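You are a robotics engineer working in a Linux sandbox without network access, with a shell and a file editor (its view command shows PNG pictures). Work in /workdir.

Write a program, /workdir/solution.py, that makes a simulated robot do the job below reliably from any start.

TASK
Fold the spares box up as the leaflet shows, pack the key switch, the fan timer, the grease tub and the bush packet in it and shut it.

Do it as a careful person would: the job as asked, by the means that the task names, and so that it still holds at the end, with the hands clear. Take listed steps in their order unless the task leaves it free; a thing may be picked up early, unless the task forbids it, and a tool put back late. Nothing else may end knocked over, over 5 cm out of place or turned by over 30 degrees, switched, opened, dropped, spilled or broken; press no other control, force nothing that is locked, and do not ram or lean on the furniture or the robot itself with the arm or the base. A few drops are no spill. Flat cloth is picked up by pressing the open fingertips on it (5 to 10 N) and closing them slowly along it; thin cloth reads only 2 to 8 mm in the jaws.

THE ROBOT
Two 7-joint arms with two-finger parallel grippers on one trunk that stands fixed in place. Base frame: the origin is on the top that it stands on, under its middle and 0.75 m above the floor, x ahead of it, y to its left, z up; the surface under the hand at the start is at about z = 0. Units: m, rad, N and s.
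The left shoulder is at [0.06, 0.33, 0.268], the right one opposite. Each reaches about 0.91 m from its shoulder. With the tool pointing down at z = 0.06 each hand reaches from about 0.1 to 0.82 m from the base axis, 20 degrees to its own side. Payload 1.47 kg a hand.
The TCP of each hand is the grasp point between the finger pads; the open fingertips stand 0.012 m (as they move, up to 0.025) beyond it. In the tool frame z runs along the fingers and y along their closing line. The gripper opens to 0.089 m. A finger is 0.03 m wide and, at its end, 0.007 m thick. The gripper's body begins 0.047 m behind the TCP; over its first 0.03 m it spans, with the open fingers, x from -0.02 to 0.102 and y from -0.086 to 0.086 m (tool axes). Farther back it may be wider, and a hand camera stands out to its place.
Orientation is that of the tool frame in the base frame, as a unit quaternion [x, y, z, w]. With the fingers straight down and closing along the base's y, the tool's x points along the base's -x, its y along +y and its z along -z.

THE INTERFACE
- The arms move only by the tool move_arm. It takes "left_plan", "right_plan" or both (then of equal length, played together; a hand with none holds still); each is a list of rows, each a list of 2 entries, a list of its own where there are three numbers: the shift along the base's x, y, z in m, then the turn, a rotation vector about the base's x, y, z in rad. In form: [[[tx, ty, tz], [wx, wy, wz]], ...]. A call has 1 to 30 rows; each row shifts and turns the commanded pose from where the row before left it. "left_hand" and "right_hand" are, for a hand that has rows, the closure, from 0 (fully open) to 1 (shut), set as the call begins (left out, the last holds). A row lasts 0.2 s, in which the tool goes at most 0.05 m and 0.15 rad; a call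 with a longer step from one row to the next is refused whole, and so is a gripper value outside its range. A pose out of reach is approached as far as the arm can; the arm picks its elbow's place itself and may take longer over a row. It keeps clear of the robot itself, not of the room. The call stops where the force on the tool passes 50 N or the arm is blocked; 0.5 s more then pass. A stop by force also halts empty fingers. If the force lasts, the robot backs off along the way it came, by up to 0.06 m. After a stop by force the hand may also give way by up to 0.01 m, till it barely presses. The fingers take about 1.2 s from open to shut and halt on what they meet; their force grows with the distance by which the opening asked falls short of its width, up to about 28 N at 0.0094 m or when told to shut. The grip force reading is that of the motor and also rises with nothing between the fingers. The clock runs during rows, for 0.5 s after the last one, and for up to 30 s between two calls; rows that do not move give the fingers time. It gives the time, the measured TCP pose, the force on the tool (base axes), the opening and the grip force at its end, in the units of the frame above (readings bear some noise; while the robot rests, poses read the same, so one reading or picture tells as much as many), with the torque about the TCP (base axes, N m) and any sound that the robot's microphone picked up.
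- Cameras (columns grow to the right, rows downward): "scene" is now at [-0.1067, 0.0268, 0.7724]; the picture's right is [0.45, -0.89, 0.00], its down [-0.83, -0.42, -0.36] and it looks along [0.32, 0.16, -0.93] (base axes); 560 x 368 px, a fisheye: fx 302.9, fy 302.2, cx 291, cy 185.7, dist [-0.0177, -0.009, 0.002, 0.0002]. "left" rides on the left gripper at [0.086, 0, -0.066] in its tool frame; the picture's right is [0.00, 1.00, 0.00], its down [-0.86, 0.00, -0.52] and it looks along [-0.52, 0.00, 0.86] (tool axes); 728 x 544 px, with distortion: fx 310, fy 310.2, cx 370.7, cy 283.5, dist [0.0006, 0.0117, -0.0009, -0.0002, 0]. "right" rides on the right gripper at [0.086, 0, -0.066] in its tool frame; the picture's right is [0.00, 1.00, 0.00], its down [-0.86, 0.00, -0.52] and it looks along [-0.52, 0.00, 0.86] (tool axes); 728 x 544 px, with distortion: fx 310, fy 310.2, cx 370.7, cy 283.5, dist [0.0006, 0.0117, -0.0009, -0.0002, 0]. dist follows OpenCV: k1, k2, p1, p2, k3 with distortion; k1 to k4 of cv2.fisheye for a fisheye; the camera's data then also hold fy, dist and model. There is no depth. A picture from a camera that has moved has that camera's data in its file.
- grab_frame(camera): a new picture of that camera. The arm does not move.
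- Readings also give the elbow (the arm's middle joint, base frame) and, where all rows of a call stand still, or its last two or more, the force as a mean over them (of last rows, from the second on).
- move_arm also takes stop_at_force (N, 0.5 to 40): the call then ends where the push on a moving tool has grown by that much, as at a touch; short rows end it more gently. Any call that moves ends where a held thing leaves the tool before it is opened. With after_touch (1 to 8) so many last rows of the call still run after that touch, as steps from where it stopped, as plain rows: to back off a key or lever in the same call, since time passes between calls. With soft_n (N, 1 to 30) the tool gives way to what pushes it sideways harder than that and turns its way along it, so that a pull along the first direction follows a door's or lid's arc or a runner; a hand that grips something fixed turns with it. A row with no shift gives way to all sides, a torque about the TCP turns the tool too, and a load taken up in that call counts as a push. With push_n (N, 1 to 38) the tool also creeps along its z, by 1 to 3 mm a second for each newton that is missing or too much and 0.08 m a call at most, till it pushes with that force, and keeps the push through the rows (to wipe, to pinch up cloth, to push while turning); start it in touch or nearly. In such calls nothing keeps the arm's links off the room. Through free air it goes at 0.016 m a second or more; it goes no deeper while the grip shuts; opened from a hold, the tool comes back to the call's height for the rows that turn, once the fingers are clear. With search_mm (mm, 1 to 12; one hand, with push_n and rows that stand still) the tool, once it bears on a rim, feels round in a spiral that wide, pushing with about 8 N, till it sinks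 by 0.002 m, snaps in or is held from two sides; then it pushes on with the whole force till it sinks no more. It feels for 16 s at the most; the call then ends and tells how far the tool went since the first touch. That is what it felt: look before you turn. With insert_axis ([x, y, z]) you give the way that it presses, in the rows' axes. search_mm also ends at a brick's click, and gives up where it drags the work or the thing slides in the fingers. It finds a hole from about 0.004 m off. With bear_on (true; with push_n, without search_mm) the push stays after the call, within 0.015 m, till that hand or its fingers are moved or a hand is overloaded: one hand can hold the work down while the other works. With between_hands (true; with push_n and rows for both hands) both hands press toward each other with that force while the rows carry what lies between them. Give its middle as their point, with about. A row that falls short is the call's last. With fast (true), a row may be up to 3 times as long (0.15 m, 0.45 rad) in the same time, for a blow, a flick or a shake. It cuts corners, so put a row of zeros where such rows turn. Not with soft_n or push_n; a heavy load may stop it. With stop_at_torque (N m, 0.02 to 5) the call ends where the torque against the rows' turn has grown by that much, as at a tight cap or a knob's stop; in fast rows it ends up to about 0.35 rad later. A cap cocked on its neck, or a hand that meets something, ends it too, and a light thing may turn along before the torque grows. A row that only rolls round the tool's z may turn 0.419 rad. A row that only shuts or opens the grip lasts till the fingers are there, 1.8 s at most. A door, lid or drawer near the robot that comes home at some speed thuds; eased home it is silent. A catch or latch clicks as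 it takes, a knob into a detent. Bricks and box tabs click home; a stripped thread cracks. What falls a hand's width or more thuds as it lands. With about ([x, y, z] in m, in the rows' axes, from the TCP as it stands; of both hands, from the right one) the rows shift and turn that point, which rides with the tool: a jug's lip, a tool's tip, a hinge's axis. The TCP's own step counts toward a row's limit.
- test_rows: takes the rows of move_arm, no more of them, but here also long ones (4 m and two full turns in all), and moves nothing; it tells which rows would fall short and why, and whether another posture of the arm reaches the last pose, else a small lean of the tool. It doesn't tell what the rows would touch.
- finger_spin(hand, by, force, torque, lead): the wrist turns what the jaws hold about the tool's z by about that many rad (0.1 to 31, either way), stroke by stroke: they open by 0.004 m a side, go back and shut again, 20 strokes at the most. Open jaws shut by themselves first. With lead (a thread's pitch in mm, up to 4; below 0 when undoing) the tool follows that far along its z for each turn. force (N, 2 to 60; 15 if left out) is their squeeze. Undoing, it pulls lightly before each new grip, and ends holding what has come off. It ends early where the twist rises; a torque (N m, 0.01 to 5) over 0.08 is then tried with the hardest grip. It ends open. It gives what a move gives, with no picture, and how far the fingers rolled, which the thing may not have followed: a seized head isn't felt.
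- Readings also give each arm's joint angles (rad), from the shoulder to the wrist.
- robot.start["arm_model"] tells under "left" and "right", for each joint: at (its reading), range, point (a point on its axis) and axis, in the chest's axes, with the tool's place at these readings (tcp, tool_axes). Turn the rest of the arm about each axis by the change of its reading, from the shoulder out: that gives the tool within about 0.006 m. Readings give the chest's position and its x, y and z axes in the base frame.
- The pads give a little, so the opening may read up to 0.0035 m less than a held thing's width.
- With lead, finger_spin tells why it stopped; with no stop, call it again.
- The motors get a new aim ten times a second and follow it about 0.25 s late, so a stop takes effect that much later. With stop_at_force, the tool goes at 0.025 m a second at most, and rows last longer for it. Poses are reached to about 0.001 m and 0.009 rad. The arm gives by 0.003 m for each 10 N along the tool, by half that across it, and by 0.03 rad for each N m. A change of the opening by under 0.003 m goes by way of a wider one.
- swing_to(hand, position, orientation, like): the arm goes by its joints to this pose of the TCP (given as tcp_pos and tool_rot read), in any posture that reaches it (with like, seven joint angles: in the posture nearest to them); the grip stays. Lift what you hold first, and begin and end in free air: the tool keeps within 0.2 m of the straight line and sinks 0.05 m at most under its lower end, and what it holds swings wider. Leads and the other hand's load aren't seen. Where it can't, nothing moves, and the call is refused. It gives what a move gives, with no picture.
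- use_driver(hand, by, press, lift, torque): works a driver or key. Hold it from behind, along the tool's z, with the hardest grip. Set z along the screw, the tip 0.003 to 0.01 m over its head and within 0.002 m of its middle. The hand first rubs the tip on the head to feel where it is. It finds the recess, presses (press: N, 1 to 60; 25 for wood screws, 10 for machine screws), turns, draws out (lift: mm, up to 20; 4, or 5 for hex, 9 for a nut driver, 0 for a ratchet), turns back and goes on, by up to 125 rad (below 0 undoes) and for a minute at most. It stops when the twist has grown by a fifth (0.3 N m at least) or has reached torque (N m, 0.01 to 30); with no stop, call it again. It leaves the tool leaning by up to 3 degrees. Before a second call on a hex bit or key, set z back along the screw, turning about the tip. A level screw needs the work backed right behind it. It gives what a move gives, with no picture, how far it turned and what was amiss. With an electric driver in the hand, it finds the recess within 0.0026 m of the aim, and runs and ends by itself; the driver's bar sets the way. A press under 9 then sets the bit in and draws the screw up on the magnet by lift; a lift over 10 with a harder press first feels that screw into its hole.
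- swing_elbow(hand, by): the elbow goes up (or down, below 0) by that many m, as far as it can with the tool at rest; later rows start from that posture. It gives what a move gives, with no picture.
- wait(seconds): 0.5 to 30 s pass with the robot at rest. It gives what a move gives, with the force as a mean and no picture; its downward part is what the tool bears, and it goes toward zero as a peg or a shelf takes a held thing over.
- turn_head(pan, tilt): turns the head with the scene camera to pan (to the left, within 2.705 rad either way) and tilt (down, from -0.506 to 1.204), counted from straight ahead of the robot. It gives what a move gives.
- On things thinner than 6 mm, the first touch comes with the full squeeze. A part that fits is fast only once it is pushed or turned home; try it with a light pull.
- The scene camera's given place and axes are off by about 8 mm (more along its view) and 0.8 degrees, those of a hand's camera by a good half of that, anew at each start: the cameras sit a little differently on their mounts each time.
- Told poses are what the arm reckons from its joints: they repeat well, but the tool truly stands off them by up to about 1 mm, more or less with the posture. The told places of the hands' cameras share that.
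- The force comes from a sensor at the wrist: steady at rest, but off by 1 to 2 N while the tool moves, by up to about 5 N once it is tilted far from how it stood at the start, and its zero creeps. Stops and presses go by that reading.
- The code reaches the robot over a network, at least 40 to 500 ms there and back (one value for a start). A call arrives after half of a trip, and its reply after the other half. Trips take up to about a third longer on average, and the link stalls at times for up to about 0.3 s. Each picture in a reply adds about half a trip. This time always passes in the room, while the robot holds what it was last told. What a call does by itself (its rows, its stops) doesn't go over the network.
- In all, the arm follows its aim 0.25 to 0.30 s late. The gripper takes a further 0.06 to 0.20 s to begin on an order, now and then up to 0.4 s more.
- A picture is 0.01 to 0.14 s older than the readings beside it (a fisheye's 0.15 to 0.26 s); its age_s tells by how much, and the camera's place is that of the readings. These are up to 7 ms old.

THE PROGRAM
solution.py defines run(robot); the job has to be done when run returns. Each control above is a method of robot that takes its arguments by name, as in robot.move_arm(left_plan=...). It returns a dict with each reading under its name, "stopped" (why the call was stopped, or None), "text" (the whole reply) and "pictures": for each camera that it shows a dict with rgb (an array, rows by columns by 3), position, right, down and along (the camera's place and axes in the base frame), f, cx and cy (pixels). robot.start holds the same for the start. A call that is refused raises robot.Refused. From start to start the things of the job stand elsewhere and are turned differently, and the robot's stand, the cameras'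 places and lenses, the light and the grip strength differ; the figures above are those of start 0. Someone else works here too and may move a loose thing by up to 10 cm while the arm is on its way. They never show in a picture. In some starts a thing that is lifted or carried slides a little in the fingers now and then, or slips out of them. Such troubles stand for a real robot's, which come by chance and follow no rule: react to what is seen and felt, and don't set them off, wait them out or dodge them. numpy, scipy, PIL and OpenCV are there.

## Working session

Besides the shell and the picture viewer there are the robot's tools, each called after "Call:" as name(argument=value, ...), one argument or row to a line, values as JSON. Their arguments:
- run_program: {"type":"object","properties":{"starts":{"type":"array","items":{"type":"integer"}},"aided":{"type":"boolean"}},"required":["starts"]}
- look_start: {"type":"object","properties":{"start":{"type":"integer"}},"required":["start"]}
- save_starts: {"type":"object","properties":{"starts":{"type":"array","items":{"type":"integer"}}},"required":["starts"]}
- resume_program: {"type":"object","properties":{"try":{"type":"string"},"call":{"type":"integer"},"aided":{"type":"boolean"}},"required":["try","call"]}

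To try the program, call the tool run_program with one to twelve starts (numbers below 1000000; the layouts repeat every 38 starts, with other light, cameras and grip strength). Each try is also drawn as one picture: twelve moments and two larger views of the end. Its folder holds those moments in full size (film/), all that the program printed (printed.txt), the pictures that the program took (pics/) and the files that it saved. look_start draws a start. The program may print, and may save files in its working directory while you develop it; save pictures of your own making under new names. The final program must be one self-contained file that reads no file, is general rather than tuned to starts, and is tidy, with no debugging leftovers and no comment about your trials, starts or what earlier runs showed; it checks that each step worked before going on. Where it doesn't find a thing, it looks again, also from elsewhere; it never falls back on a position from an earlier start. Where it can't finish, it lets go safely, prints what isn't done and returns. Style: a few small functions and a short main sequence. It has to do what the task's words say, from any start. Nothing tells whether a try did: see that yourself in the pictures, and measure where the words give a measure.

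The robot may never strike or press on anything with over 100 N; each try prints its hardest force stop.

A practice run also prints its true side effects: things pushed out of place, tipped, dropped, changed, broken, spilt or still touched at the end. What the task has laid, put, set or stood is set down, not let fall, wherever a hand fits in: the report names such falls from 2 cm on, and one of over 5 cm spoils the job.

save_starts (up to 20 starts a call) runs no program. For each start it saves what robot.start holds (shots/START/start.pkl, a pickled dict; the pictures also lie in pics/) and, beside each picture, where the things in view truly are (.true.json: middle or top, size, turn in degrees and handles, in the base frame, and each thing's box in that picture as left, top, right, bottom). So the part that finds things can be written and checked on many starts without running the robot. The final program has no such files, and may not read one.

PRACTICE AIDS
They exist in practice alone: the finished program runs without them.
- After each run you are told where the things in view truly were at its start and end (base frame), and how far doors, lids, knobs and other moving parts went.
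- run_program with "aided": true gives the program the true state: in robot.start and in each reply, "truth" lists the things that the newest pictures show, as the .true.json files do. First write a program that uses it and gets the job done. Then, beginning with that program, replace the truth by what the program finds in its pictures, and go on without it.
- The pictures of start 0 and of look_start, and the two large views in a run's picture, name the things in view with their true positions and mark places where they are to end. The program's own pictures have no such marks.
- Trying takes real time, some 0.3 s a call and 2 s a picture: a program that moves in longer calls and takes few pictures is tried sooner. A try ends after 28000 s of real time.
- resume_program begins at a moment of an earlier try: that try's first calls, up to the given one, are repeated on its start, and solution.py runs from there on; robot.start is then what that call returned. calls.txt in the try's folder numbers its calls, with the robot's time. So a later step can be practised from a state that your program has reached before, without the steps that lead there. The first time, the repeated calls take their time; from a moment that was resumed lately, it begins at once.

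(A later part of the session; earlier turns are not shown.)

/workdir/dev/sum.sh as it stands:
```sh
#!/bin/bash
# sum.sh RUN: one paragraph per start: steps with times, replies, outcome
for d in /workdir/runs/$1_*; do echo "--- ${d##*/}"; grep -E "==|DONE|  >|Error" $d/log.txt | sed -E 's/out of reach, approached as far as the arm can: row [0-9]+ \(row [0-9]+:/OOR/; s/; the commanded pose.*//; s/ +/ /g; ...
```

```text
truly, at the start (base frame, m): spares box middle [0.21, -0.165, 0.002], turned 121.0 degrees; key switch middle [0.215, 0.234, 0.022], turned -106.0 degrees; spares box inside top [0.208, -0.166, 0.003], turned 121.0 degrees; fan timer middle [0.306, 0.223, 0.024], turned -106.0 degrees; grease tub middle [0.284, 0.13, 0.022], turned -106.0 degrees; bush packet middle [0.193, 0.139, 0.019], turned -16.0 degrees; box leaflet middle [0.603, -0.173, 0.133], turned -85.0 degrees; spares box inner wall middle [0.334, -0.089, 0.002], turned to 0.0 degrees (shut 90.0, open 0.0); spares box wall top middle [0.312, -0.103, 0.002], turned to -0.0 degrees (shut 90.0, open 0.0); spares box left front ear middle [0.349, -0.208, 0.002], turned to -0.0 degrees (shut 90.0, open 0.0); spares box front wall middle [0.29, -0.116, 0.002], turned to -0.0 degrees (shut 90.0, open 0.0); spares box right front ear middle [0.236, -0.022, 0.002], turned to -0.0 degrees (shut 90.0, open 0.0); spares box left side middle [0.267, -0.258, 0.002], turned to 0.0 degrees (shut 90.0, open 0.0); rim cap middle [0.442, 0.18, 0.645], turned -90.0 degrees; rim cap middle [0.442, 0.135, 0.645], turned -90.0 degrees; spares tray middle [0.253, 0.186, 0.007], turned -106.0 degrees
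truly, at the end (base frame, m): spares box wall top middle [0.356, 0.04, 0.047], turned to 85.0 degrees (shut 90.0, open 0.0); spares box lid middle [0.355, -0.036, 0.047], turned to 91.9 degrees (shut 90.0, open 0.0); spares box lid flap middle [0.356, 0.032, 0.03], turned to 87.6 degrees (shut 90.0, open 0.0); spares box inner wall middle [0.356, 0.036, 0.025], turned to 94.0 degrees (shut 90.0, open 0.0); spares box front wall middle [0.356, 0.043, 0.024], turned to 89.4 degrees (shut 90.0, open 0.0); spares box back wall middle [0.354, -0.101, 0.024], turned to 87.3 degrees (shut 90.0, open 0.0); spares box left lid wing middle [0.438, -0.033, 0.031], turned to 87.6 degrees (shut 90.0, open 0.0); spares box right lid wing middle [0.272, -0.032, 0.031], turned to 87.7 degrees (shut 90.0, open 0.0); spares box left side middle [0.442, -0.029, 0.024], turned to 89.6 degrees (shut 90.0, open 0.0); spares box right side middle [0.268, -0.028, 0.024], turned to 89.5 degrees (shut 90.0, open 0.0); box leaflet middle [0.603, -0.173, 0.133], turned -85.0 degrees; spares tray middle [0.253, 0.186, 0.007], turned -106.0 degrees; rim cap middle [0.442, 0.09, 0.645], turned -90.0 degrees; fan vane middle [0.442, 0.02, 0.655], turned 0.0 degrees; fan vane middle [0.442, -0.19, 0.655], turned 0.0 degrees; rim cap middle [0.442, 0.135, 0.645], turned -90.0 degrees
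truly, parts that move: spares box inner wall turns from 90 (shut) to 0 (open) degrees: 0 at the start, 0 to 108.3 on the way, 94 at the end; spares box wall top turns from 90 (shut) to 0 (open) degrees: -0 at the start, -0.1 to 97.6 on the way, 85 at the end; spares box left front ear turns from 90 (shut) to 0 (open) degrees: -0 at the start, -27.9 to 170 on the way, 89.6 at the end; spares box front wall turns from 90 (shut) to 0 (open) degrees: -0 at the start, -0 to 91.8 on the way, 89.4 at the end; spares box right front ear turns from 90 (shut) to 0 (open) degrees: -0 at the start, -27.9 to 149 on the way, 89.6 at the end; spares box left side turns from 90 (shut) to 0 (open) degrees: 0 at the start, -0.1 to 146.6 on the way, 89.6 at the end; spares box right side turns from 90 (shut) to 0 (open) degrees: 0 at the start, 0 to 146.2 on the way, 89.5 at the end; spares box back wall turns from 90 (shut) to 0 (open) degrees: -0 at the start, -0.2 to 90.8 on the way, 87.3 at the end

start 101: the program ran to its end; ended at 1106 s after 592 calls; force stops 0; side effects: none; picture: runs/049_start101/film.png
truly, at the start (base frame, m): spares box middle [0.215, 0.132, 0.002], turned -38.0 degrees; key switch middle [0.157, 0.625, 0.022], turned -109.0 degrees; spares box inside top [0.216, 0.133, 0.003], turned -38.0 degrees; fan timer middle [0.247, 0.609, 0.024], turned -109.0 degrees; grease tub middle [0.22, 0.518, 0.022], turned -109.0 degrees; bush packet middle [0.129, 0.532, 0.019], turned -19.0 degrees; box leaflet middle [0.577, 0.193, 0.133], turned -96.0 degrees; spares box right back ear middle [0.359, 0.138, 0.002], turned to 0.0 degrees (shut 90.0, open 0.0); spares box right side middle [0.301, 0.064, 0.002], turned to 0.0 degrees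 (shut 90.0, open 0.0); spares box right lid wing middle [0.408, 0.216, 0.002], turned to 0.0 degrees (shut 90.0, open 0.0); spares box right front ear middle [0.241, -0.012, 0.002], turned to -0.0 degrees (shut 90.0, open 0.0); spares box back wall middle [0.274, 0.206, 0.002], turned to -0.0 degrees (shut 90.0, open 0.0); spares box lid middle [0.329, 0.276, 0.002], turned to 0.0 degrees (shut 90.0, open 0.0); spares tray middle [0.192, 0.575, 0.007], turned -109.0 degrees; blue work shorts middle [0.39, -0.255, 0.029], its own corners (two of the hem, then the upper outer ends) [[0.356, -0.301, 0.002], [0.452, -0.29, 0.001], [0.458, -0.296, 0.035], [0.391, -0.342, 0.001]], the middle of its top edge [0.479, -0.244, 0.055], 24% lying open; spares box front wall middle [0.157, 0.058, 0.002], turned to -0.0 degrees (shut 90.0, open 0.0)
truly, at the end (base frame, m): spares box inside top [0.353, 0.184, 0.003], turned -180.0 degrees; spares box wall top middle [0.353, 0.254, 0.047], turned to 87.3 degrees (shut 90.0, open 0.0); spares box lid middle [0.353, 0.179, 0.045], turned to 92.7 degrees (shut 90.0, open 0.0); spares box lid flap middle [0.353, 0.246, 0.026], turned to 87.1 degrees (shut 90.0, open 0.0); spares box inner wall middle [0.353, 0.25, 0.025], turned to 91.8 degrees (shut 90.0, open 0.0); spares box front wall middle [0.353, 0.257, 0.024], turned to 89.3 degrees (shut 90.0, open 0.0); spares box back wall middle [0.353, 0.113, 0.024], turned to 88.3 degrees (shut 90.0, open 0.0); spares box right lid wing middle [0.27, 0.182, 0.028], turned to 87.5 degrees (shut 90.0, open 0.0); spares box left lid wing middle [0.435, 0.182, 0.028], turned to 87.6 degrees (shut 90.0, open 0.0); spares box right side middle [0.266, 0.185, 0.024], turned to 89.3 degrees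 (shut 90.0, open 0.0); spares box left side middle [0.439, 0.186, 0.024], turned to 89.4 degrees (shut 90.0, open 0.0); box leaflet middle [0.577, 0.193, 0.133], turned -96.0 degrees; blue work shorts middle [0.391, -0.254, 0.028], its own corners (two of the hem, then the upper outer ends) [[0.356, -0.301, 0.002], [0.452, -0.29, 0.001], [0.458, -0.295, 0.036], [0.391, -0.342, 0.001]], the middle of its top edge [0.48, -0.242, 0.054], 24% lying open; rim cap middle [0.442, 0.025, 0.645], turned -90.0 degrees; rim cap middle [0.442, 0.07, 0.645], turned -90.0 degrees; rim cap middle [0.442, -0.02, 0.645], turned -90.0 degrees
truly, parts that move: spares box right back ear turns from 90 (shut) to 0 (open) degrees: 0 at the start, -22.8 to 149.5 on the way, 89.4 at the end; spares box right side turns from 90 (shut) to 0 (open) degrees: 0 at the start, 0 to 144.3 on the way, 89.3 at the end; spares box right lid wing turns from 90 (shut) to 0 (open) degrees: 0 at the start, -0.1 to 148.5 on the way, 87.5 at the end; spares box right front ear turns from 90 (shut) to 0 (open) degrees: -0 at the start, -22.9 to 160.5 on the way, 89.6 at the end; spares box back wall turns from 90 (shut) to 0 (open) degrees: -0 at the start, -0.6 to 90.7 on the way, 88.3 at the end; spares box lid turns from 90 (shut) to 0 (open) degrees: 0 at the start, -0.2 to 92.7 on the way, 92.7 at the end; spares box front wall turns from 90 (shut) to 0 (open) degrees: -0 at the start, -0.1 to 92.2 on the way, 89.3 at the end; spares box wall top turns from 90 (shut) to 0 (open) degrees: -0 at the start, -0.1 to 98.1 on the way, 87.3 at the end

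start 102: the program ran to its end; ended at 961 s after 530 calls; force stops 0; side effects: none; picture: runs/049_start102/film.png
truly, at the start (base frame, m): spares box middle [0.179, -0.105, 0.002], turned -61.0 degrees; key switch middle [0.197, 0.196, 0.022], turned -6.0 degrees; spares box inside top [0.181, -0.104, 0.003], turned -61.0 degrees; fan timer middle [0.191, 0.287, 0.024], turned -6.0 degrees; grease tub middle [0.286, 0.283, 0.022], turned -6.0 degrees; bush packet middle [0.294, 0.192, 0.019], turned 84.0 degrees; box leaflet middle [0.595, -0.042, 0.133], turned -90.0 degrees; spares box lid middle [0.34, -0.017, 0.002], turned to 0.0 degrees (shut 90.0, open 0.0); spares box lid flap middle [0.414, 0.023, 0.002], turned to 0.0 degrees (shut 90.0, open 0.0); spares box right lid wing middle [0.39, -0.103, 0.002], turned to 0.0 degrees (shut 90.0, open 0.0); spares box back wall middle [0.262, -0.06, 0.002], turned to -0.0 degrees (shut 90.0, open 0.0); spares box left lid wing middle [0.295, 0.071, 0.002], turned to 0.0 degrees (shut 90.0, open 0.0); spares box right back ear middle [0.313, -0.156, 0.002], turned to 0.0 degrees (shut 90.0, open 0.0); fan vane middle [0.442, -0.02, 0.655], turned 0.0 degrees; fan vane middle [0.442, -0.09, 0.655], turned 0.0 degrees; fan vane middle [0.442, 0.05, 0.655], turned 0.0 degrees
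truly, at the end (base frame, m): spares box inside top [0.353, 0.052, 0.003], turned -179.0 degrees; spares box wall top middle [0.352, 0.122, 0.047], turned to 85.7 degrees (shut 90.0, open 0.0); spares box lid middle [0.353, 0.048, 0.045], turned to 92.6 degrees (shut 90.0, open 0.0); spares box lid flap middle [0.352, 0.115, 0.025], turned to 87.4 degrees (shut 90.0, open 0.0); spares box inner wall middle [0.352, 0.119, 0.025], turned to 93.3 degrees (shut 90.0, open 0.0); spares box front wall middle [0.352, 0.126, 0.024], turned to 89.4 degrees (shut 90.0, open 0.0); spares box back wall middle [0.354, -0.018, 0.024], turned to 88.9 degrees (shut 90.0, open 0.0); spares box right lid wing middle [0.27, 0.049, 0.028], turned to 87.6 degrees (shut 90.0, open 0.0); spares box left lid wing middle [0.436, 0.052, 0.028], turned to 87.6 degrees (shut 90.0, open 0.0); spares box right side middle [0.266, 0.052, 0.024], turned to 89.3 degrees (shut 90.0, open 0.0); spares box left side middle [0.439, 0.055, 0.024], turned to 89.6 degrees (shut 90.0, open 0.0); box leaflet middle [0.595, -0.042, 0.133], turned -89.0 degrees; spares tray middle [0.237, 0.243, 0.007], turned -6.0 degrees; rim cap middle [0.442, 0.19, 0.645], turned -90.0 degrees; fan vane middle [0.442, -0.09, 0.655], turned 0.0 degrees; fan vane middle [0.442, 0.12, 0.655], turned 0.0 degrees
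truly, parts that move: spares box lid turns from 90 (shut) to 0 (open) degrees: 0 at the start, -0.1 to 92.6 on the way, 92.6 at the end; spares box lid flap turns from 90 (shut) to 0 (open) degrees: 0 at the start, 0 to 135.7 on the way, 87.4 at the end; spares box right lid wing turns from 90 (shut) to 0 (open) degrees: 0 at the start, -0.2 to 148.5 on the way, 87.6 at the end; spares box back wall turns from 90 (shut) to 0 (open) degrees: -0 at the start, -0.2 to 90.8 on the way, 88.9 at the end; spares box left lid wing turns from 90 (shut) to 0 (open) degrees: 0 at the start, 0 to 149.5 on the way, 87.6 at the end; spares box right back ear turns from 90 (shut) to 0 (open) degrees: 0 at the start, -26.2 to 155.6 on the way, 89.5 at the end; spares box left back ear turns from 90 (shut) to 0 (open) degrees: 0 at the start, -27.9 to 170.4 on the way, 96.2 at the end; spares box right side turns from 90 (shut) to 0 (open) degrees: 0 at the start, 0 to 145.5 on the way, 89.3 at the end

start 104: the program ran to its end; ended at 950 s after 549 calls; force stops 0; side effects: none; picture: runs/049_start104/film.png
truly, at the start (base frame, m): spares box middle [0.119, 0.163, 0.002], turned -175.0 degrees; key switch middle [0.252, 0.646, 0.022], turned -175.0 degrees; spares box inside top [0.119, 0.162, 0.003], turned -175.0 degrees; fan timer middle [0.275, 0.558, 0.024], turned -175.0 degrees; grease tub middle [0.181, 0.544, 0.022], turned -175.0 degrees; bush packet middle [0.156, 0.632, 0.019], turned -85.0 degrees; rim cap middle [0.442, 0.025, 0.645], turned -90.0 degrees; rim cap middle [0.442, 0.07, 0.645], turned -90.0 degrees; rim cap middle [0.442, -0.02, 0.645], turned -90.0 degrees; fan vane middle [0.442, 0.14, 0.655], turned 0.0 degrees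; spares box left back ear middle [0.236, 0.08, 0.002], turned to 0.0 degrees (shut 90.0, open 0.0); hub cap middle [0.44, -0.085, 0.649], turned -90.0 degrees; spares box left lid wing middle [0.234, -0.013, 0.002], turned to 0.0 degrees (shut 90.0, open 0.0); spares box left side middle [0.228, 0.173, 0.002], turned to 0.0 degrees (shut 90.0, open 0.0); spinner nut middle [0.522, 0.125, 0.649], turned -90.0 degrees; fan vane middle [0.442, 0.21, 0.655], turned 0.0 degrees
truly, at the end (base frame, m): spares box wall top middle [0.354, 0.265, 0.047], turned to 86.9 degrees (shut 90.0, open 0.0); spares box lid middle [0.354, 0.19, 0.049], turned to 90.9 degrees (shut 90.0, open 0.0); spares box lid flap middle [0.354, 0.257, 0.032], turned to 88.4 degrees (shut 90.0, open 0.0); spares box inner wall middle [0.354, 0.261, 0.025], turned to 92.2 degrees (shut 90.0, open 0.0); spares box front wall middle [0.354, 0.269, 0.024], turned to 89.3 degrees (shut 90.0, open 0.0); spares box right lid wing middle [0.272, 0.193, 0.032], turned to 87.4 degrees (shut 90.0, open 0.0); spares box back wall middle [0.354, 0.124, 0.024], turned to 87.4 degrees (shut 90.0, open 0.0); spares box left lid wing middle [0.437, 0.193, 0.032], turned to 87.4 degrees (shut 90.0, open 0.0); spares box right side middle [0.267, 0.197, 0.024], turned to 89.1 degrees (shut 90.0, open 0.0); spares box left side middle [0.441, 0.197, 0.024], turned to 89.1 degrees (shut 90.0, open 0.0); box leaflet middle [0.59, 0.2, 0.133], turned -93.0 degrees; blue work shorts middle [0.39, -0.255, 0.029], its own corners (two of the hem, then the upper outer ends) [[0.356, -0.301, 0.002], [0.452, -0.29, 0.001], [0.458, -0.295, 0.035], [0.391, -0.342, 0.001]], the middle of its top edge [0.479, -0.243, 0.055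], 24% lying open; rim cap middle [0.442, 0.025, 0.645], turned -90.0 degrees; rim cap middle [0.442, 0.07, 0.645], turned -90.0 degrees; rim cap middle [0.442, -0.02, 0.645], turned -90.0 degrees; fan vane middle [0.442, 0.28, 0.655], turned 0.0 degrees
truly, parts that move: spares box left back ear turns from 90 (shut) to 0 (open) degrees: 0 at the start, -27.9 to 168.2 on the way, 91.6 at the end; spares box left lid wing turns from 90 (shut) to 0 (open) degrees: 0 at the start, -0.1 to 149.5 on the way, 87.4 at the end; spares box left side turns from 90 (shut) to 0 (open) degrees: 0 at the start, -0.1 to 146.7 on the way, 89.1 at the end; spares box lid turns from 90 (shut) to 0 (open) degrees: 0 at the start, -0.4 to 90.9 on the way, 90.9 at the end; spares box back wall turns from 90 (shut) to 0 (open) degrees: -0 at the start, -0.7 to 90.7 on the way, 87.4 at the end; spares box lid flap turns from 90 (shut) to 0 (open) degrees: 0 at the start, 0 to 135.3 on the way, 88.4 at the end; spares box left front ear turns from 90 (shut) to 0 (open) degrees: -0 at the start, -27.9 to 167.4 on the way, 89.6 at the end; spares box right lid wing turns from 90 (shut) to 0 (open) degrees: 0 at the start, 0 to 149.7 on the way, 87.4 at the end

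start 106: the program ran to its end; ended at 618 s after 395 calls; force stops 0; side effects: none; picture: runs/049_start106/film.png
truly, at the start (base frame, m): spares box middle [0.284, -0.212, 0.002], turned 164.0 degrees; key switch middle [0.261, 0.158, 0.022], turned -91.0 degrees; spares box inside top [0.283, -0.214, 0.003], turned 164.0 degrees; fan timer middle [0.351, 0.172, 0.024], turned -91.0 degrees; grease tub middle [0.355, 0.077, 0.022], turned -91.0 degrees; bush packet middle [0.264, 0.061, 0.019], turned -1.0 degrees; box leaflet middle [0.574, -0.271, 0.133], turned -101.0 degrees; spares box left side middle [0.389, -0.242, 0.002], turned to 0.0 degrees (shut 90.0, open 0.0); spares box left back ear middle [0.362, -0.332, 0.002], turned to 0.0 degrees (shut 90.0, open 0.0); spares box left front ear middle [0.415, -0.149, 0.002], turned to -0.0 degrees (shut 90.0, open 0.0); spares box left lid wing middle [0.327, -0.418, 0.002], turned to 0.0 degrees (shut 90.0, open 0.0); spares tray middle [0.31, 0.123, 0.007], turned -91.0 degrees; spares box back wall middle [0.258, -0.303, 0.002], turned to -0.0 degrees (shut 90.0, open 0.0); spares box lid middle [0.233, -0.388, 0.002], turned to 0.0 degrees (shut 90.0, open 0.0); spares box front wall middle [0.31, -0.122, 0.002], turned to -0.0 degrees (shut 90.0, open 0.0); spares box inner wall middle [0.324, -0.072, 0.002], turned to 0.0 degrees (shut 90.0, open 0.0)
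truly, at the end (base frame, m): spares box middle [0.311, -0.219, 0.002], turned -179.0 degrees; key switch middle [0.261, 0.158, 0.022], turned -91.0 degrees; spares box inside top [0.311, -0.22, 0.003], turned -179.0 degrees; fan timer middle [0.351, 0.172, 0.024], turned -91.0 degrees; grease tub middle [0.355, 0.077, 0.022], turned -91.0 degrees; bush packet middle [0.264, 0.061, 0.019], turned -1.0 degrees; spares box inner wall middle [0.31, -0.116, 0.064], turned to 1.2 degrees (shut 90.0, open 0.0); spares box wall top middle [0.31, -0.117, 0.038], turned to 40.6 degrees (shut 90.0, open 0.0); spares box right front ear middle [0.249, -0.148, 0.027], turned to 84.3 degrees (shut 90.0, open 0.0); spares box left front ear middle [0.37, -0.152, 0.027], turned to 94.4 degrees (shut 90.0, open 0.0); spares box front wall middle [0.31, -0.132, 0.018], turned to 47.5 degrees (shut 90.0, open 0.0); spares box right back ear middle [0.248, -0.287, 0.027], turned to 90.3 degrees (shut 90.0, open 0.0); spares box right side middle [0.222, -0.219, 0.024], turned to 83.9 degrees (shut 90.0, open 0.0); spares box left side middle [0.399, -0.218, 0.024], turned to 84.8 degrees (shut 90.0, open 0.0); spares box lid middle [0.312, -0.402, 0.002], turned to -0.1 degrees (shut 90.0, open 0.0); spares box left back ear middle [0.374, -0.284, 0.026], turned to 96.1 degrees (shut 90.0, open 0.0)
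truly, parts that move: spares box left side turns from 90 (shut) to 0 (open) degrees: 0 at the start, 0 to 146.1 on the way, 84.8 at the end; spares box left back ear turns from 90 (shut) to 0 (open) degrees: 0 at the start, -27.4 to 169.1 on the way, 96.1 at the end; spares box left front ear turns from 90 (shut) to 0 (open) degrees: -0 at the start, -27.5 to 166.1 on the way, 94.4 at the end; spares box left lid wing turns from 90 (shut) to 0 (open) degrees: 0 at the start, 0 to 0.1 on the way, 0.1 at the end; spares box back wall turns from 90 (shut) to 0 (open) degrees: -0 at the start, -0.1 to 1.2 on the way, 0.2 at the end; spares box lid turns from 90 (shut) to 0 (open) degrees: 0 at the start, -0.1 to 0.1 on the way, -0.1 at the end; spares box front wall turns from 90 (shut) to 0 (open) degrees: -0 at the start, -0.1 to 92.4 on the way, 47.5 at the end; spares box inner wall turns from 90 (shut) to 0 (open) degrees: 0 at the start, 0 to 14 on the way, 1.2 at the end
Stopped, as the front wall could not be locked. Not done: fold the box, pack it, shut it.

start 108: the program ran to its end; ended at 1014 s after 582 calls; force stops 1, the hardest at 50 N; side effects: none; picture: runs/049_start108/film.png
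truly, at the start (base frame, m): spares box middle [0.186, -0.155, 0.002], turned -108.0 degrees; key switch middle [0.301, 0.102, 0.022], turned 73.0 degrees; spares box inside top [0.188, -0.156, 0.003], turned -108.0 degrees; fan timer middle [0.211, 0.114, 0.024], turned 73.0 degrees; grease tub middle [0.234, 0.206, 0.022], turned 73.0 degrees; bush packet middle [0.325, 0.196, 0.019], turned 163.0 degrees; spares box left lid wing middle [0.394, -0.12, 0.002], turned to 0.0 degrees (shut 90.0, open 0.0); box leaflet middle [0.595, -0.296, 0.133], turned -96.0 degrees; spares box lid flap middle [0.44, -0.24, 0.002], turned to 0.0 degrees (shut 90.0, open 0.0); spares box lid middle [0.36, -0.213, 0.002], turned to 0.0 degrees (shut 90.0, open 0.0); spares box left back ear middle [0.309, -0.081, 0.002], turned to 0.0 degrees (shut 90.0, open 0.0); spares box back wall middle [0.276, -0.185, 0.002], turned to -0.0 degrees (shut 90.0, open 0.0); rim cap middle [0.442, 0.18, 0.645], turned -90.0 degrees; rim cap middle [0.442, 0.135, 0.645], turned -90.0 degrees; spares box right lid wing middle [0.332, -0.308, 0.002], turned to 0.0 degrees (shut 90.0, open 0.0); rim cap middle [0.442, 0.09, 0.645], turned -90.0 degrees
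truly, at the end (base frame, m): spares box inside top [0.359, -0.066, 0.003], turned 178.0 degrees; spares box wall top middle [0.362, 0.004, 0.047], turned to 85.1 degrees (shut 90.0, open 0.0); spares box lid middle [0.359, -0.071, 0.045], turned to 93.7 degrees (shut 90.0, open 0.0); spares box lid flap middle [0.361, -0.004, 0.025], turned to 86.0 degrees (shut 90.0, open 0.0); spares box inner wall middle [0.362, 0.001, 0.025], turned to 93.9 degrees (shut 90.0, open 0.0); spares box front wall middle [0.362, 0.008, 0.024], turned to 89.4 degrees (shut 90.0, open 0.0); spares box back wall middle [0.357, -0.137, 0.024], turned to 87.8 degrees (shut 90.0, open 0.0); spares box right lid wing middle [0.277, -0.066, 0.028], turned to 87.6 degrees (shut 90.0, open 0.0); spares box left lid wing middle [0.442, -0.071, 0.028], turned to 87.6 degrees (shut 90.0, open 0.0); spares box right side middle [0.273, -0.061, 0.024], turned to 89.6 degrees (shut 90.0, open 0.0); spares box left side middle [0.446, -0.067, 0.024], turned to 89.8 degrees (shut 90.0, open 0.0); box leaflet middle [0.595, -0.296, 0.133], turned -96.0 degrees; spares tray middle [0.264, 0.15, 0.007], turned 73.0 degrees; fan vane middle [0.442, 0.02, 0.655], turned 0.0 degrees; fan vane middle [0.442, -0.19, 0.655], turned 0.0 degrees; fan vane middle [0.442, -0.05, 0.655], turned 0.0 degrees
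truly, parts that move: spares box left lid wing turns from 90 (shut) to 0 (open) degrees: 0 at the start, 0 to 149 on the way, 87.6 at the end; spares box lid flap turns from 90 (shut) to 0 (open) degrees: 0 at the start, 0 to 134.9 on the way, 86 at the end; spares box lid turns from 90 (shut) to 0 (open) degrees: 0 at the start, -0.1 to 93.7 on the way, 93.7 at the end; spares box left back ear turns from 90 (shut) to 0 (open) degrees: 0 at the start, -27.9 to 168.9 on the way, 92.9 at the end; spares box back wall turns from 90 (shut) to 0 (open) degrees: -0 at the start, -0.5 to 90.8 on the way, 87.8 at the end; spares box right lid wing turns from 90 (shut) to 0 (open) degrees: 0 at the start, 0 to 147.9 on the way, 87.6 at the end; spares box left side turns from 90 (shut) to 0 (open) degrees: 0 at the start, 0 to 146.6 on the way, 89.8 at the end; spares box right back ear turns from 90 (shut) to 0 (open) degrees: 0 at the start, -27.9 to 159.5 on the way, 89.6 at the end
```

```bash
cd /workdir; cp -r src /tmp/src_049; bash dev/sum.sh 049 "push|pressed|touch" 1300 | sed -E 's/ t=[0-9]+//g; s/\[[0-9]+\] ([a-z])/\1/g'
```

```text
--- 049_start100
far side|near side|near back ear|far back ear|far front ear|near front ear|front wall|[246] > stop (left hand): the held thing left the tool|[257] > heard: click, click|far wing|tuck|near wing|back wall|back wall|key switch|fan timer|grease tub|bush packet|lid|[531] DONE|
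--- 049_start101
far side|near side|near side|near back ear|far back ear|far front ear|near front ear|front wall|[295] > stop (left hand): the held thing left the tool|[296] > stop (left hand): the held thing left the tool|[298] > stop (left hand): the held thing left the tool|[308] > heard: click, click|far wing|tuck|near wing|back wall|back wall|key switch|fan timer|grease tub|bush packet|lid|[592] DONE|
--- 049_start102
far side|near side|near back ear|far back ear|far front ear|near front ear|front wall|[247] > stop (left hand): the held thing left the tool|[259] > heard: click, click|far wing|tuck|near wing|back wall|back wall|key switch|fan timer|grease tub|bush packet|lid|[530] DONE|
--- 049_start104
far side|near side|near back ear|near back ear|far back ear|far front ear|near front ear|front wall|[246] > stop (left hand): the held thing left the tool|[248] > stop (left hand): the held thing left the tool|[251] > stop (left hand): the held thing left the tool|[260] > heard: click, click|far wing|tuck|near wing|back wall|back wall|key switch|fan timer|grease tub|bush packet|lid|[549] DONE|
--- 049_start106
far side|near side|near back ear|far back ear|far front ear|near front ear|front wall|front wall|front wall|front wall|[393] NOT DONE the front wall could not be locked|
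--- 049_start108
far side|near side|near back ear|far back ear|far front ear|near front ear|near front ear|front wall|[273] > stop (right hand): F passed its limit at 50 N (the readings are from after the stop)|[276] > heard: click, click|far wing|tuck|near wing|near wing|back wall|back wall|key switch|fan timer|grease tub|bush packet|lid|[582] DONE|
--- 049_start92
far side|near side|near back ear|far back ear|far front ear|near front ear|front wall|[265] > heard: click, click|far wing|tuck|near wing|back wall|back wall|key switch|fan timer|grease tub|bush packet|lid|[544] DONE|
--- 049_start93
far side|near side|near back ear|near back ear|far back ear|far front ear|near front ear|front wall|[248] > stop (left hand): the held thing left the tool|[249] > stop (left hand): the held thing left the tool|[263] > heard: click, click|far wing|tuck|near wing|back wall|back wall|key switch|fan timer|grease tub|bush packet|lid|[552] DONE|
--- 049_start94
far side|near side|near back ear|far back ear|far front ear|near front ear|front wall|front wall|front wall|front wall|[423] NOT DONE the front wall could not be locked|
--- 049_start95
far side|near side|near back ear|far back ear|far front ear|near front ear|front wall|[234] > stop (left hand): the held thing left the tool|[245] > heard: click, click|far wing|tuck|near wing|back wall|back wall|key switch|fan timer|grease tub|bush packet|lid|[509] DONE|
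--- 049_start96
far side|near side|near back ear|far back ear|far front ear|near front ear|front wall|[221] > stop (left hand): the held thing left the tool|[224] > stop (left hand): the held thing left the tool|[235] > heard: click, click|far wing|tuck|near wing|back wall|back wall|key switch|fan timer|grease tub|bush packet|lid|[521] DONE|
--- 049_start97
far side|near side|near back ear|far back ear|far front ear|near front ear|front wall|[245] > stop (left hand): F passed its limit at 54 N (the readings are from after the stop)|[246] > stop (left hand): F passed its limit at 59 N (the readings are from after the stop)|[258] > stop (left hand): the held thing left the tool|[313] NOT DONE the front wall could not be locked|
```

```bash
cd /workdir; for s in 94 106 97; do echo "--- $s"; awk '/== front wall/{c++} c>=1&&c<=2' runs/049_start$s/log.txt | cut -c1-200 | head -48; grep -B3 -m1 "== front wall" runs/049_start$s/log.txt | cut -c1-200; done
```

```text
--- 94
[213] == front wall t=433
[219] pressed [-7.8 -1.3 31.6] [ 307.  -240.6    3.5    2.2    2.9  -23.3]
[220] bear [-5.7 -1.2 26.9] [ 307.  -240.5    3.6    2.2    2.9  -23.3]
[227] edge 0.5 [-1.1 -0.3] [-0.1  7.8  1.7]
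[230]   loosened FW=1.1 IW=1.4 WT=1.3
[236] edge 0.5 [-0.5 -0. ] [0.  4.9 0.3]
[237] lifted 12 [ 4.3 -0.7] -1.3
[238] lifted 21 [ 5.8 -1.4] -2.4
[239] lifted 27 [ 5.3 -1.7] -3.2
[240] lifted 33 [ 7.7 -1.6] -4.2
[241] lifted 39 [ 7.5 -1.7] -4.9
[242] lifted 48 [ 4.9 -1.5] -5.4
[243] lifted 63 [ 2.2 -1.6] -7.0
[245]   pried FW=21.9 IW=0.4 WT=4.3
[247] rolled [-0.3 -0.1  4.5]
[252]   fit q=27 [ 304.1 -195.7    2.9] err [-3.9 38.3 -0.1] FS=83 NS=87/86 FFE=96/98 NFE=86/85 FBE=94/95 NBE=94/92 FW=0/49 WT=0/42
[252]   fit q=67 [ 307.  -233.4    2.5] err [-1.   0.6 -0.5] FS=85 NS=86/86 FFE=96/98 NFE=86/85 FBE=94/95 NBE=94/92 FW=0/49 WT=0/42
[252] == front wall t=497
[252] carry [ 305. -215.    0.] 5.9
[255] pinch 2.8 [-0.1 -0.1  0.3]
[261]   fit q=73 [ 304.3 -215.3    0. ] err [-0.7 -0.3  0. ] FS=85/86 NS=85/85 FFE=96/98 NFE=86/85 FBE=94/95 NBE=94/92 FW=0/48 WT=0/42
[261]   fit q=73 [ 304.1 -215.     0.1] err [-0.9  0.   0.1] FS=85/86 NS=86/85 FFE=96/98 NFE=86/85 FBE=94/95 NBE=94/92 FW=0/48 WT=0/42
[267] pressed [-2.8  2.7 23.7] [ 304.8 -271.3    3.4    0.1    0.3  -23.8]
[268] bear [-3.   2.2 24.4] [ 304.8 -271.3    3.4    0.1    0.3  -23.8]
[275] edge 0.3 [-13.2   0. ] [-0.4  0.2  0.8]
[278]   loosened FW=48.3 IW=1.4 WT=41.6
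[284] edge 0.3 [-11.8  -0. ] [-0.2  1.4  2.9]
[285] lifted 12 [0.  0.7] -12.1
[286] lifted 21 [0.1 0.4] -12.4
[287] lifted 27 [0.2 0.2] -12.4
[289]   pried FW=48.3 IW=1.4 WT=41.6
[295] edge 0.3 [-14.4  -0.2] [-0.3  2.1  3.9]
[296] lifted 12 [-0.1  0.4] -12.0
[297] lifted 21 [0.3 0.1] -12.7
[298] lifted 27 [0.4 0.1] -12.7
[300]   pried FW=48.3 IW=1.4 WT=41.6
[306] edge 0.3 [-18.6  -0.1] [-0.7  0.   0.7]
[307] lifted 12 [0.3 0.3] -12.2
[308] lifted 21 [0.1 0.4] -12.0
[309] lifted 27 [0.  0.5] -12.5
[311]   pried FW=48.3 IW=1.4 WT=41.6
[315]   fit q=73 [ 304.4 -215.7    0.1] err [-0.6  0.3  0.1] FS=85/86 NS=85/85 FFE=96/98 NFE=86/85 FBE=94/94 NBE=94/92 FW=0/48 WT=0/42
[315]   fit q=73 [ 304.2 -215.2    0.1] err [-0.8  0.8  0.1] FS=85/86 NS=86/85 FFE=96/98 NFE=86/85 FBE=94/94 NBE=94/92 FW=0/48 WT=0/42
[207] ear [ 4.8 10.3 -1.1] [ 0. 22.] True
[213] scan 565 [512 516 516 506 495 500 530 548]
[213]   fit q=96 [ 303.4 -184.1    2. ] err [-0.6  0.9  0. ] FS=82/84 NS=83/83 FFE=96/98 NFE=86/85 FBE=94/95 NBE=94/92
[213] == front wall t=433
--- 106
[179] == front wall t=317
[185] pressed [-4.6 -0.8 26.4] [ 315.2 -265.3    3.     3.3    1.2  -24.2]
[186] bear [-4.1  2.4 26.8] [ 315.3 -265.3    3.     3.3    1.2  -24.2]
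[193] edge 0.6 [0.1 0.2] [0.8 5.8 0.2]
[196]   loosened FW=1.1 IW=1.3 WT=1.3
[202] edge 0.6 [-0.1 -0.2] [-1.8  8.4  4.7]
[203] lifted 12 [ 6.5 -0.8] -1.1
[204] lifted 21 [ 6.8 -1.3] -2.1
[205] lifted 27 [ 6.4 -1.8] -2.9
[206] lifted 33 [ 7.2 -2. ] -3.7
[207] lifted 39 [ 7.5 -1.7] -5.2
[208] lifted 48 [ 4.1 -2. ] -6.0
[209] lifted 63 [ 2.1 -1.6] -7.7
[211]   pried FW=18.8 IW=0.3 WT=7.9
[213] rolled [-0.2 -0.2  5. ]
[219]   fit q=30 [ 309.8 -219.2    2.7] err [-3.2 26.8  0.7] FS=82/85 NS=86/84 FFE=94/95 NFE=86/85 FBE=96/96 NBE=92/90 FW=0/48 WT=0/41
[219]   fit q=66 [ 312.2 -245.9    2.3] err [-0.8  0.1  0.3] FS=84/85 NS=84/84 FFE=94/95 NFE=86/85 FBE=96/96 NBE=92/90 FW=0/48 WT=0/41
[219] == front wall t=376
[219] carry [ 310. -220.    0.] 9.5
[222] pinch 2.8 [ 0.1 -0.3  0.1]
[228]   fit q=73 [ 308.7 -219.9    0.2] err [-0.3 -0.9  0.2] FS=84/85 NS=84/84 FFE=94/95 NFE=86/84 FBE=96/96 NBE=92/90 FW=0/48 WT=0/41
[228]   fit q=73 [ 308.5 -219.8    0.2] err [-0.5 -0.8  0.2] FS=84/85 NS=84/84 FFE=94/95 NFE=86/84 FBE=96/96 NBE=92/90 FW=0/48 WT=0/41
[234] pressed [-4.5  0.3 26.1] [ 310.  -276.6    3.1    0.2   -0.1  -24. ]
[235] bear [-6.   0.8 30.7] [ 310.1 -276.6    3.     0.2   -0.1  -24. ]
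[242] edge 0.5 [-13.8   0.1] [0.  0.2 0.3]
[245]   loosened FW=47.9 IW=1.4 WT=40.8
[251] edge 0.5 [-10.9   0.1] [1.  1.  2.6]
[252] lifted 12 [0.2 0.5] -12.2
[253] lifted 21 [0.2 0.2] -12.6
[254] lifted 27 [0.2 0.2] -13.3
[256]   pried FW=47.9 IW=1.4 WT=40.8
[262] edge 0.5 [-14.5   0.1] [0.  0.2 0.6]
[263] lifted 12 [0.3 0. ] -11.7
[264] lifted 21 [0.2 0.3] -12.5
[265] lifted 27 [ 0.5 -0. ] -12.2
[267]   pried FW=47.9 IW=1.3 WT=40.7
[273] edge 0.5 [-17.4  -0. ] [0.2 1.9 3. ]
[274] lifted 12 [-0.  0.] -12.2
[275] lifted 21 [0.4 0.1] -12.0
[276] lifted 27 [0.4 0.1] -12.3
[278]   pried FW=47.9 IW=1.3 WT=40.7
[283]   fit q=74 [ 309.  -219.8    0.3] err [-1.  -0.8  0.3] FS=84/85 NS=84/84 FFE=94/94 NFE=86/84 FBE=96/96 NBE=92/90 FW=0/48 WT=0/41
[283]   fit q=74 [ 308.8 -219.7    0.3] err [-1.2 -0.7  0.3] FS=84/85 NS=84/84 FFE=94/94 NFE=86/84 FBE=96/96 NBE=92/90 FW=0/48 WT=0/41
[172] ear [ 4.1 12.3  0.1] [ 0. 25.] True
[179] scan 554 [503 510 503 494 486 488 515 526]
[179]   fit q=92 [ 311.4 -209.     3.2] err [-1.6 -1.   0.2] FS=81/83 NS=82/82 FFE=94/94 NFE=86/85 FBE=96/96 NBE=92/91
[179] == front wall t=317
--- 97
[201] == front wall t=443
[207] pressed [-2.1 -4.1 19. ] [303.4 148.1   3.4  -0.6  -0.2 -24.2]
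[208] bear [-3.8 -6.5 25.1] [303.8 148.1   3.3  -0.6  -0.2 -24.5]
[215] edge 0.6 [ 1.5 -0.1] [1.  6.8 0.2]
[218]   loosened FW=1.1 IW=1.4 WT=1.4
[224] edge 0.6 [ 0.4 -0.1] [1.6 3.5 0.2]
[225] lifted 12 [ 3.6 -1.2] -0.2
[226] lifted 21 [ 6.6 -1.5] -1.6
[227] lifted 27 [ 5.8 -1.6] -2.4
[228] lifted 33 [ 7.8 -2.2] -3.2
[229] lifted 39 [ 5.9 -1.7] -4.0
[230] lifted 48 [ 3.6 -2.2] -5.2
[231] lifted 63 [ 1.1 -1.9] -7.4
[233]   pried FW=22.8 IW=0.5 WT=3.8
[235] rolled [-0.2 -0.9  5.1]
[236] topped [1.  0.2 1.9] 49.9
[245]   > stopped in row 3 (left hand): the force on the tool passed its limit at 54 N (the readings are from after the stop); the commanded pose is now the measured one
[246]   > stopped in row 4 (left hand): the force on the tool passed its limit at 59 N (the readings are from after the stop); the commanded pose is now the measured one
[248] down [-1.6  1.   7.1] 28.0 10.5
[249] pinch 20.4 [-2.2 -5.7 13. ]
[251] down [-1.9  1.8  7.7] 28.8 11.0
[252] pinch 17.2 [-2.1 -5.3 11.7]
[254] down [-2.6  3.3  8.1] 29.2 11.0
[255] pinch 15.6 [-1.  -5.5 11.3]
[257] down [-2.1  3.4  7.8] 28.4 10.9
[258]   > stopped in row 12 (left hand): the held thing left the tool; the commanded pose is now the measured one
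[259] pinch 0.0 [ 1.6 -2.2  5.7]
[267] seated [-0.2  0.1 -0.1] 39.1
[270] seated [-2.5 -1.6 10.8] 43.4
[273] seated [-0.4  0.2  0.1] 39.6
[277] down [ 0.   0.1 -0.1] 27.6 4.6
[278] pinch 0.0 [ 0.1  0.  -0.2]
[286] seated [ 0.1  0.4 -0.1] 39.7
[289] seated [-2.7  1.5 11. ] 43.4
[292] seated [-0.7  0.   0.8] 41.0
[296] down [ 0.2  0.  -0.4] 28.0 5.9
[297] pinch 0.0 [ 0.   0.  -0.4]
[305] seated [-0.1  0.2 -0.4] 38.7
[308] seated [-0.1  0.2 -0.4] 38.9
[311] seated [-0.9  0.   1.1] 40.3
[313] NOT DONE the front wall could not be locked
[195] ear [ 0.2 -0.1 -0.2] [20.7  1.3] False
[201] scan 562 [515 514 518 505 494 498 529 546]
[201]   fit q=96 [302.8 203.4  -0.4] err [-0.2 -0.6 -0.4] FS=82/83 NS=83/84 FFE=98/97 NFE=92/93 FBE=96/95 NBE=86/85
[201] == front wall t=443
```

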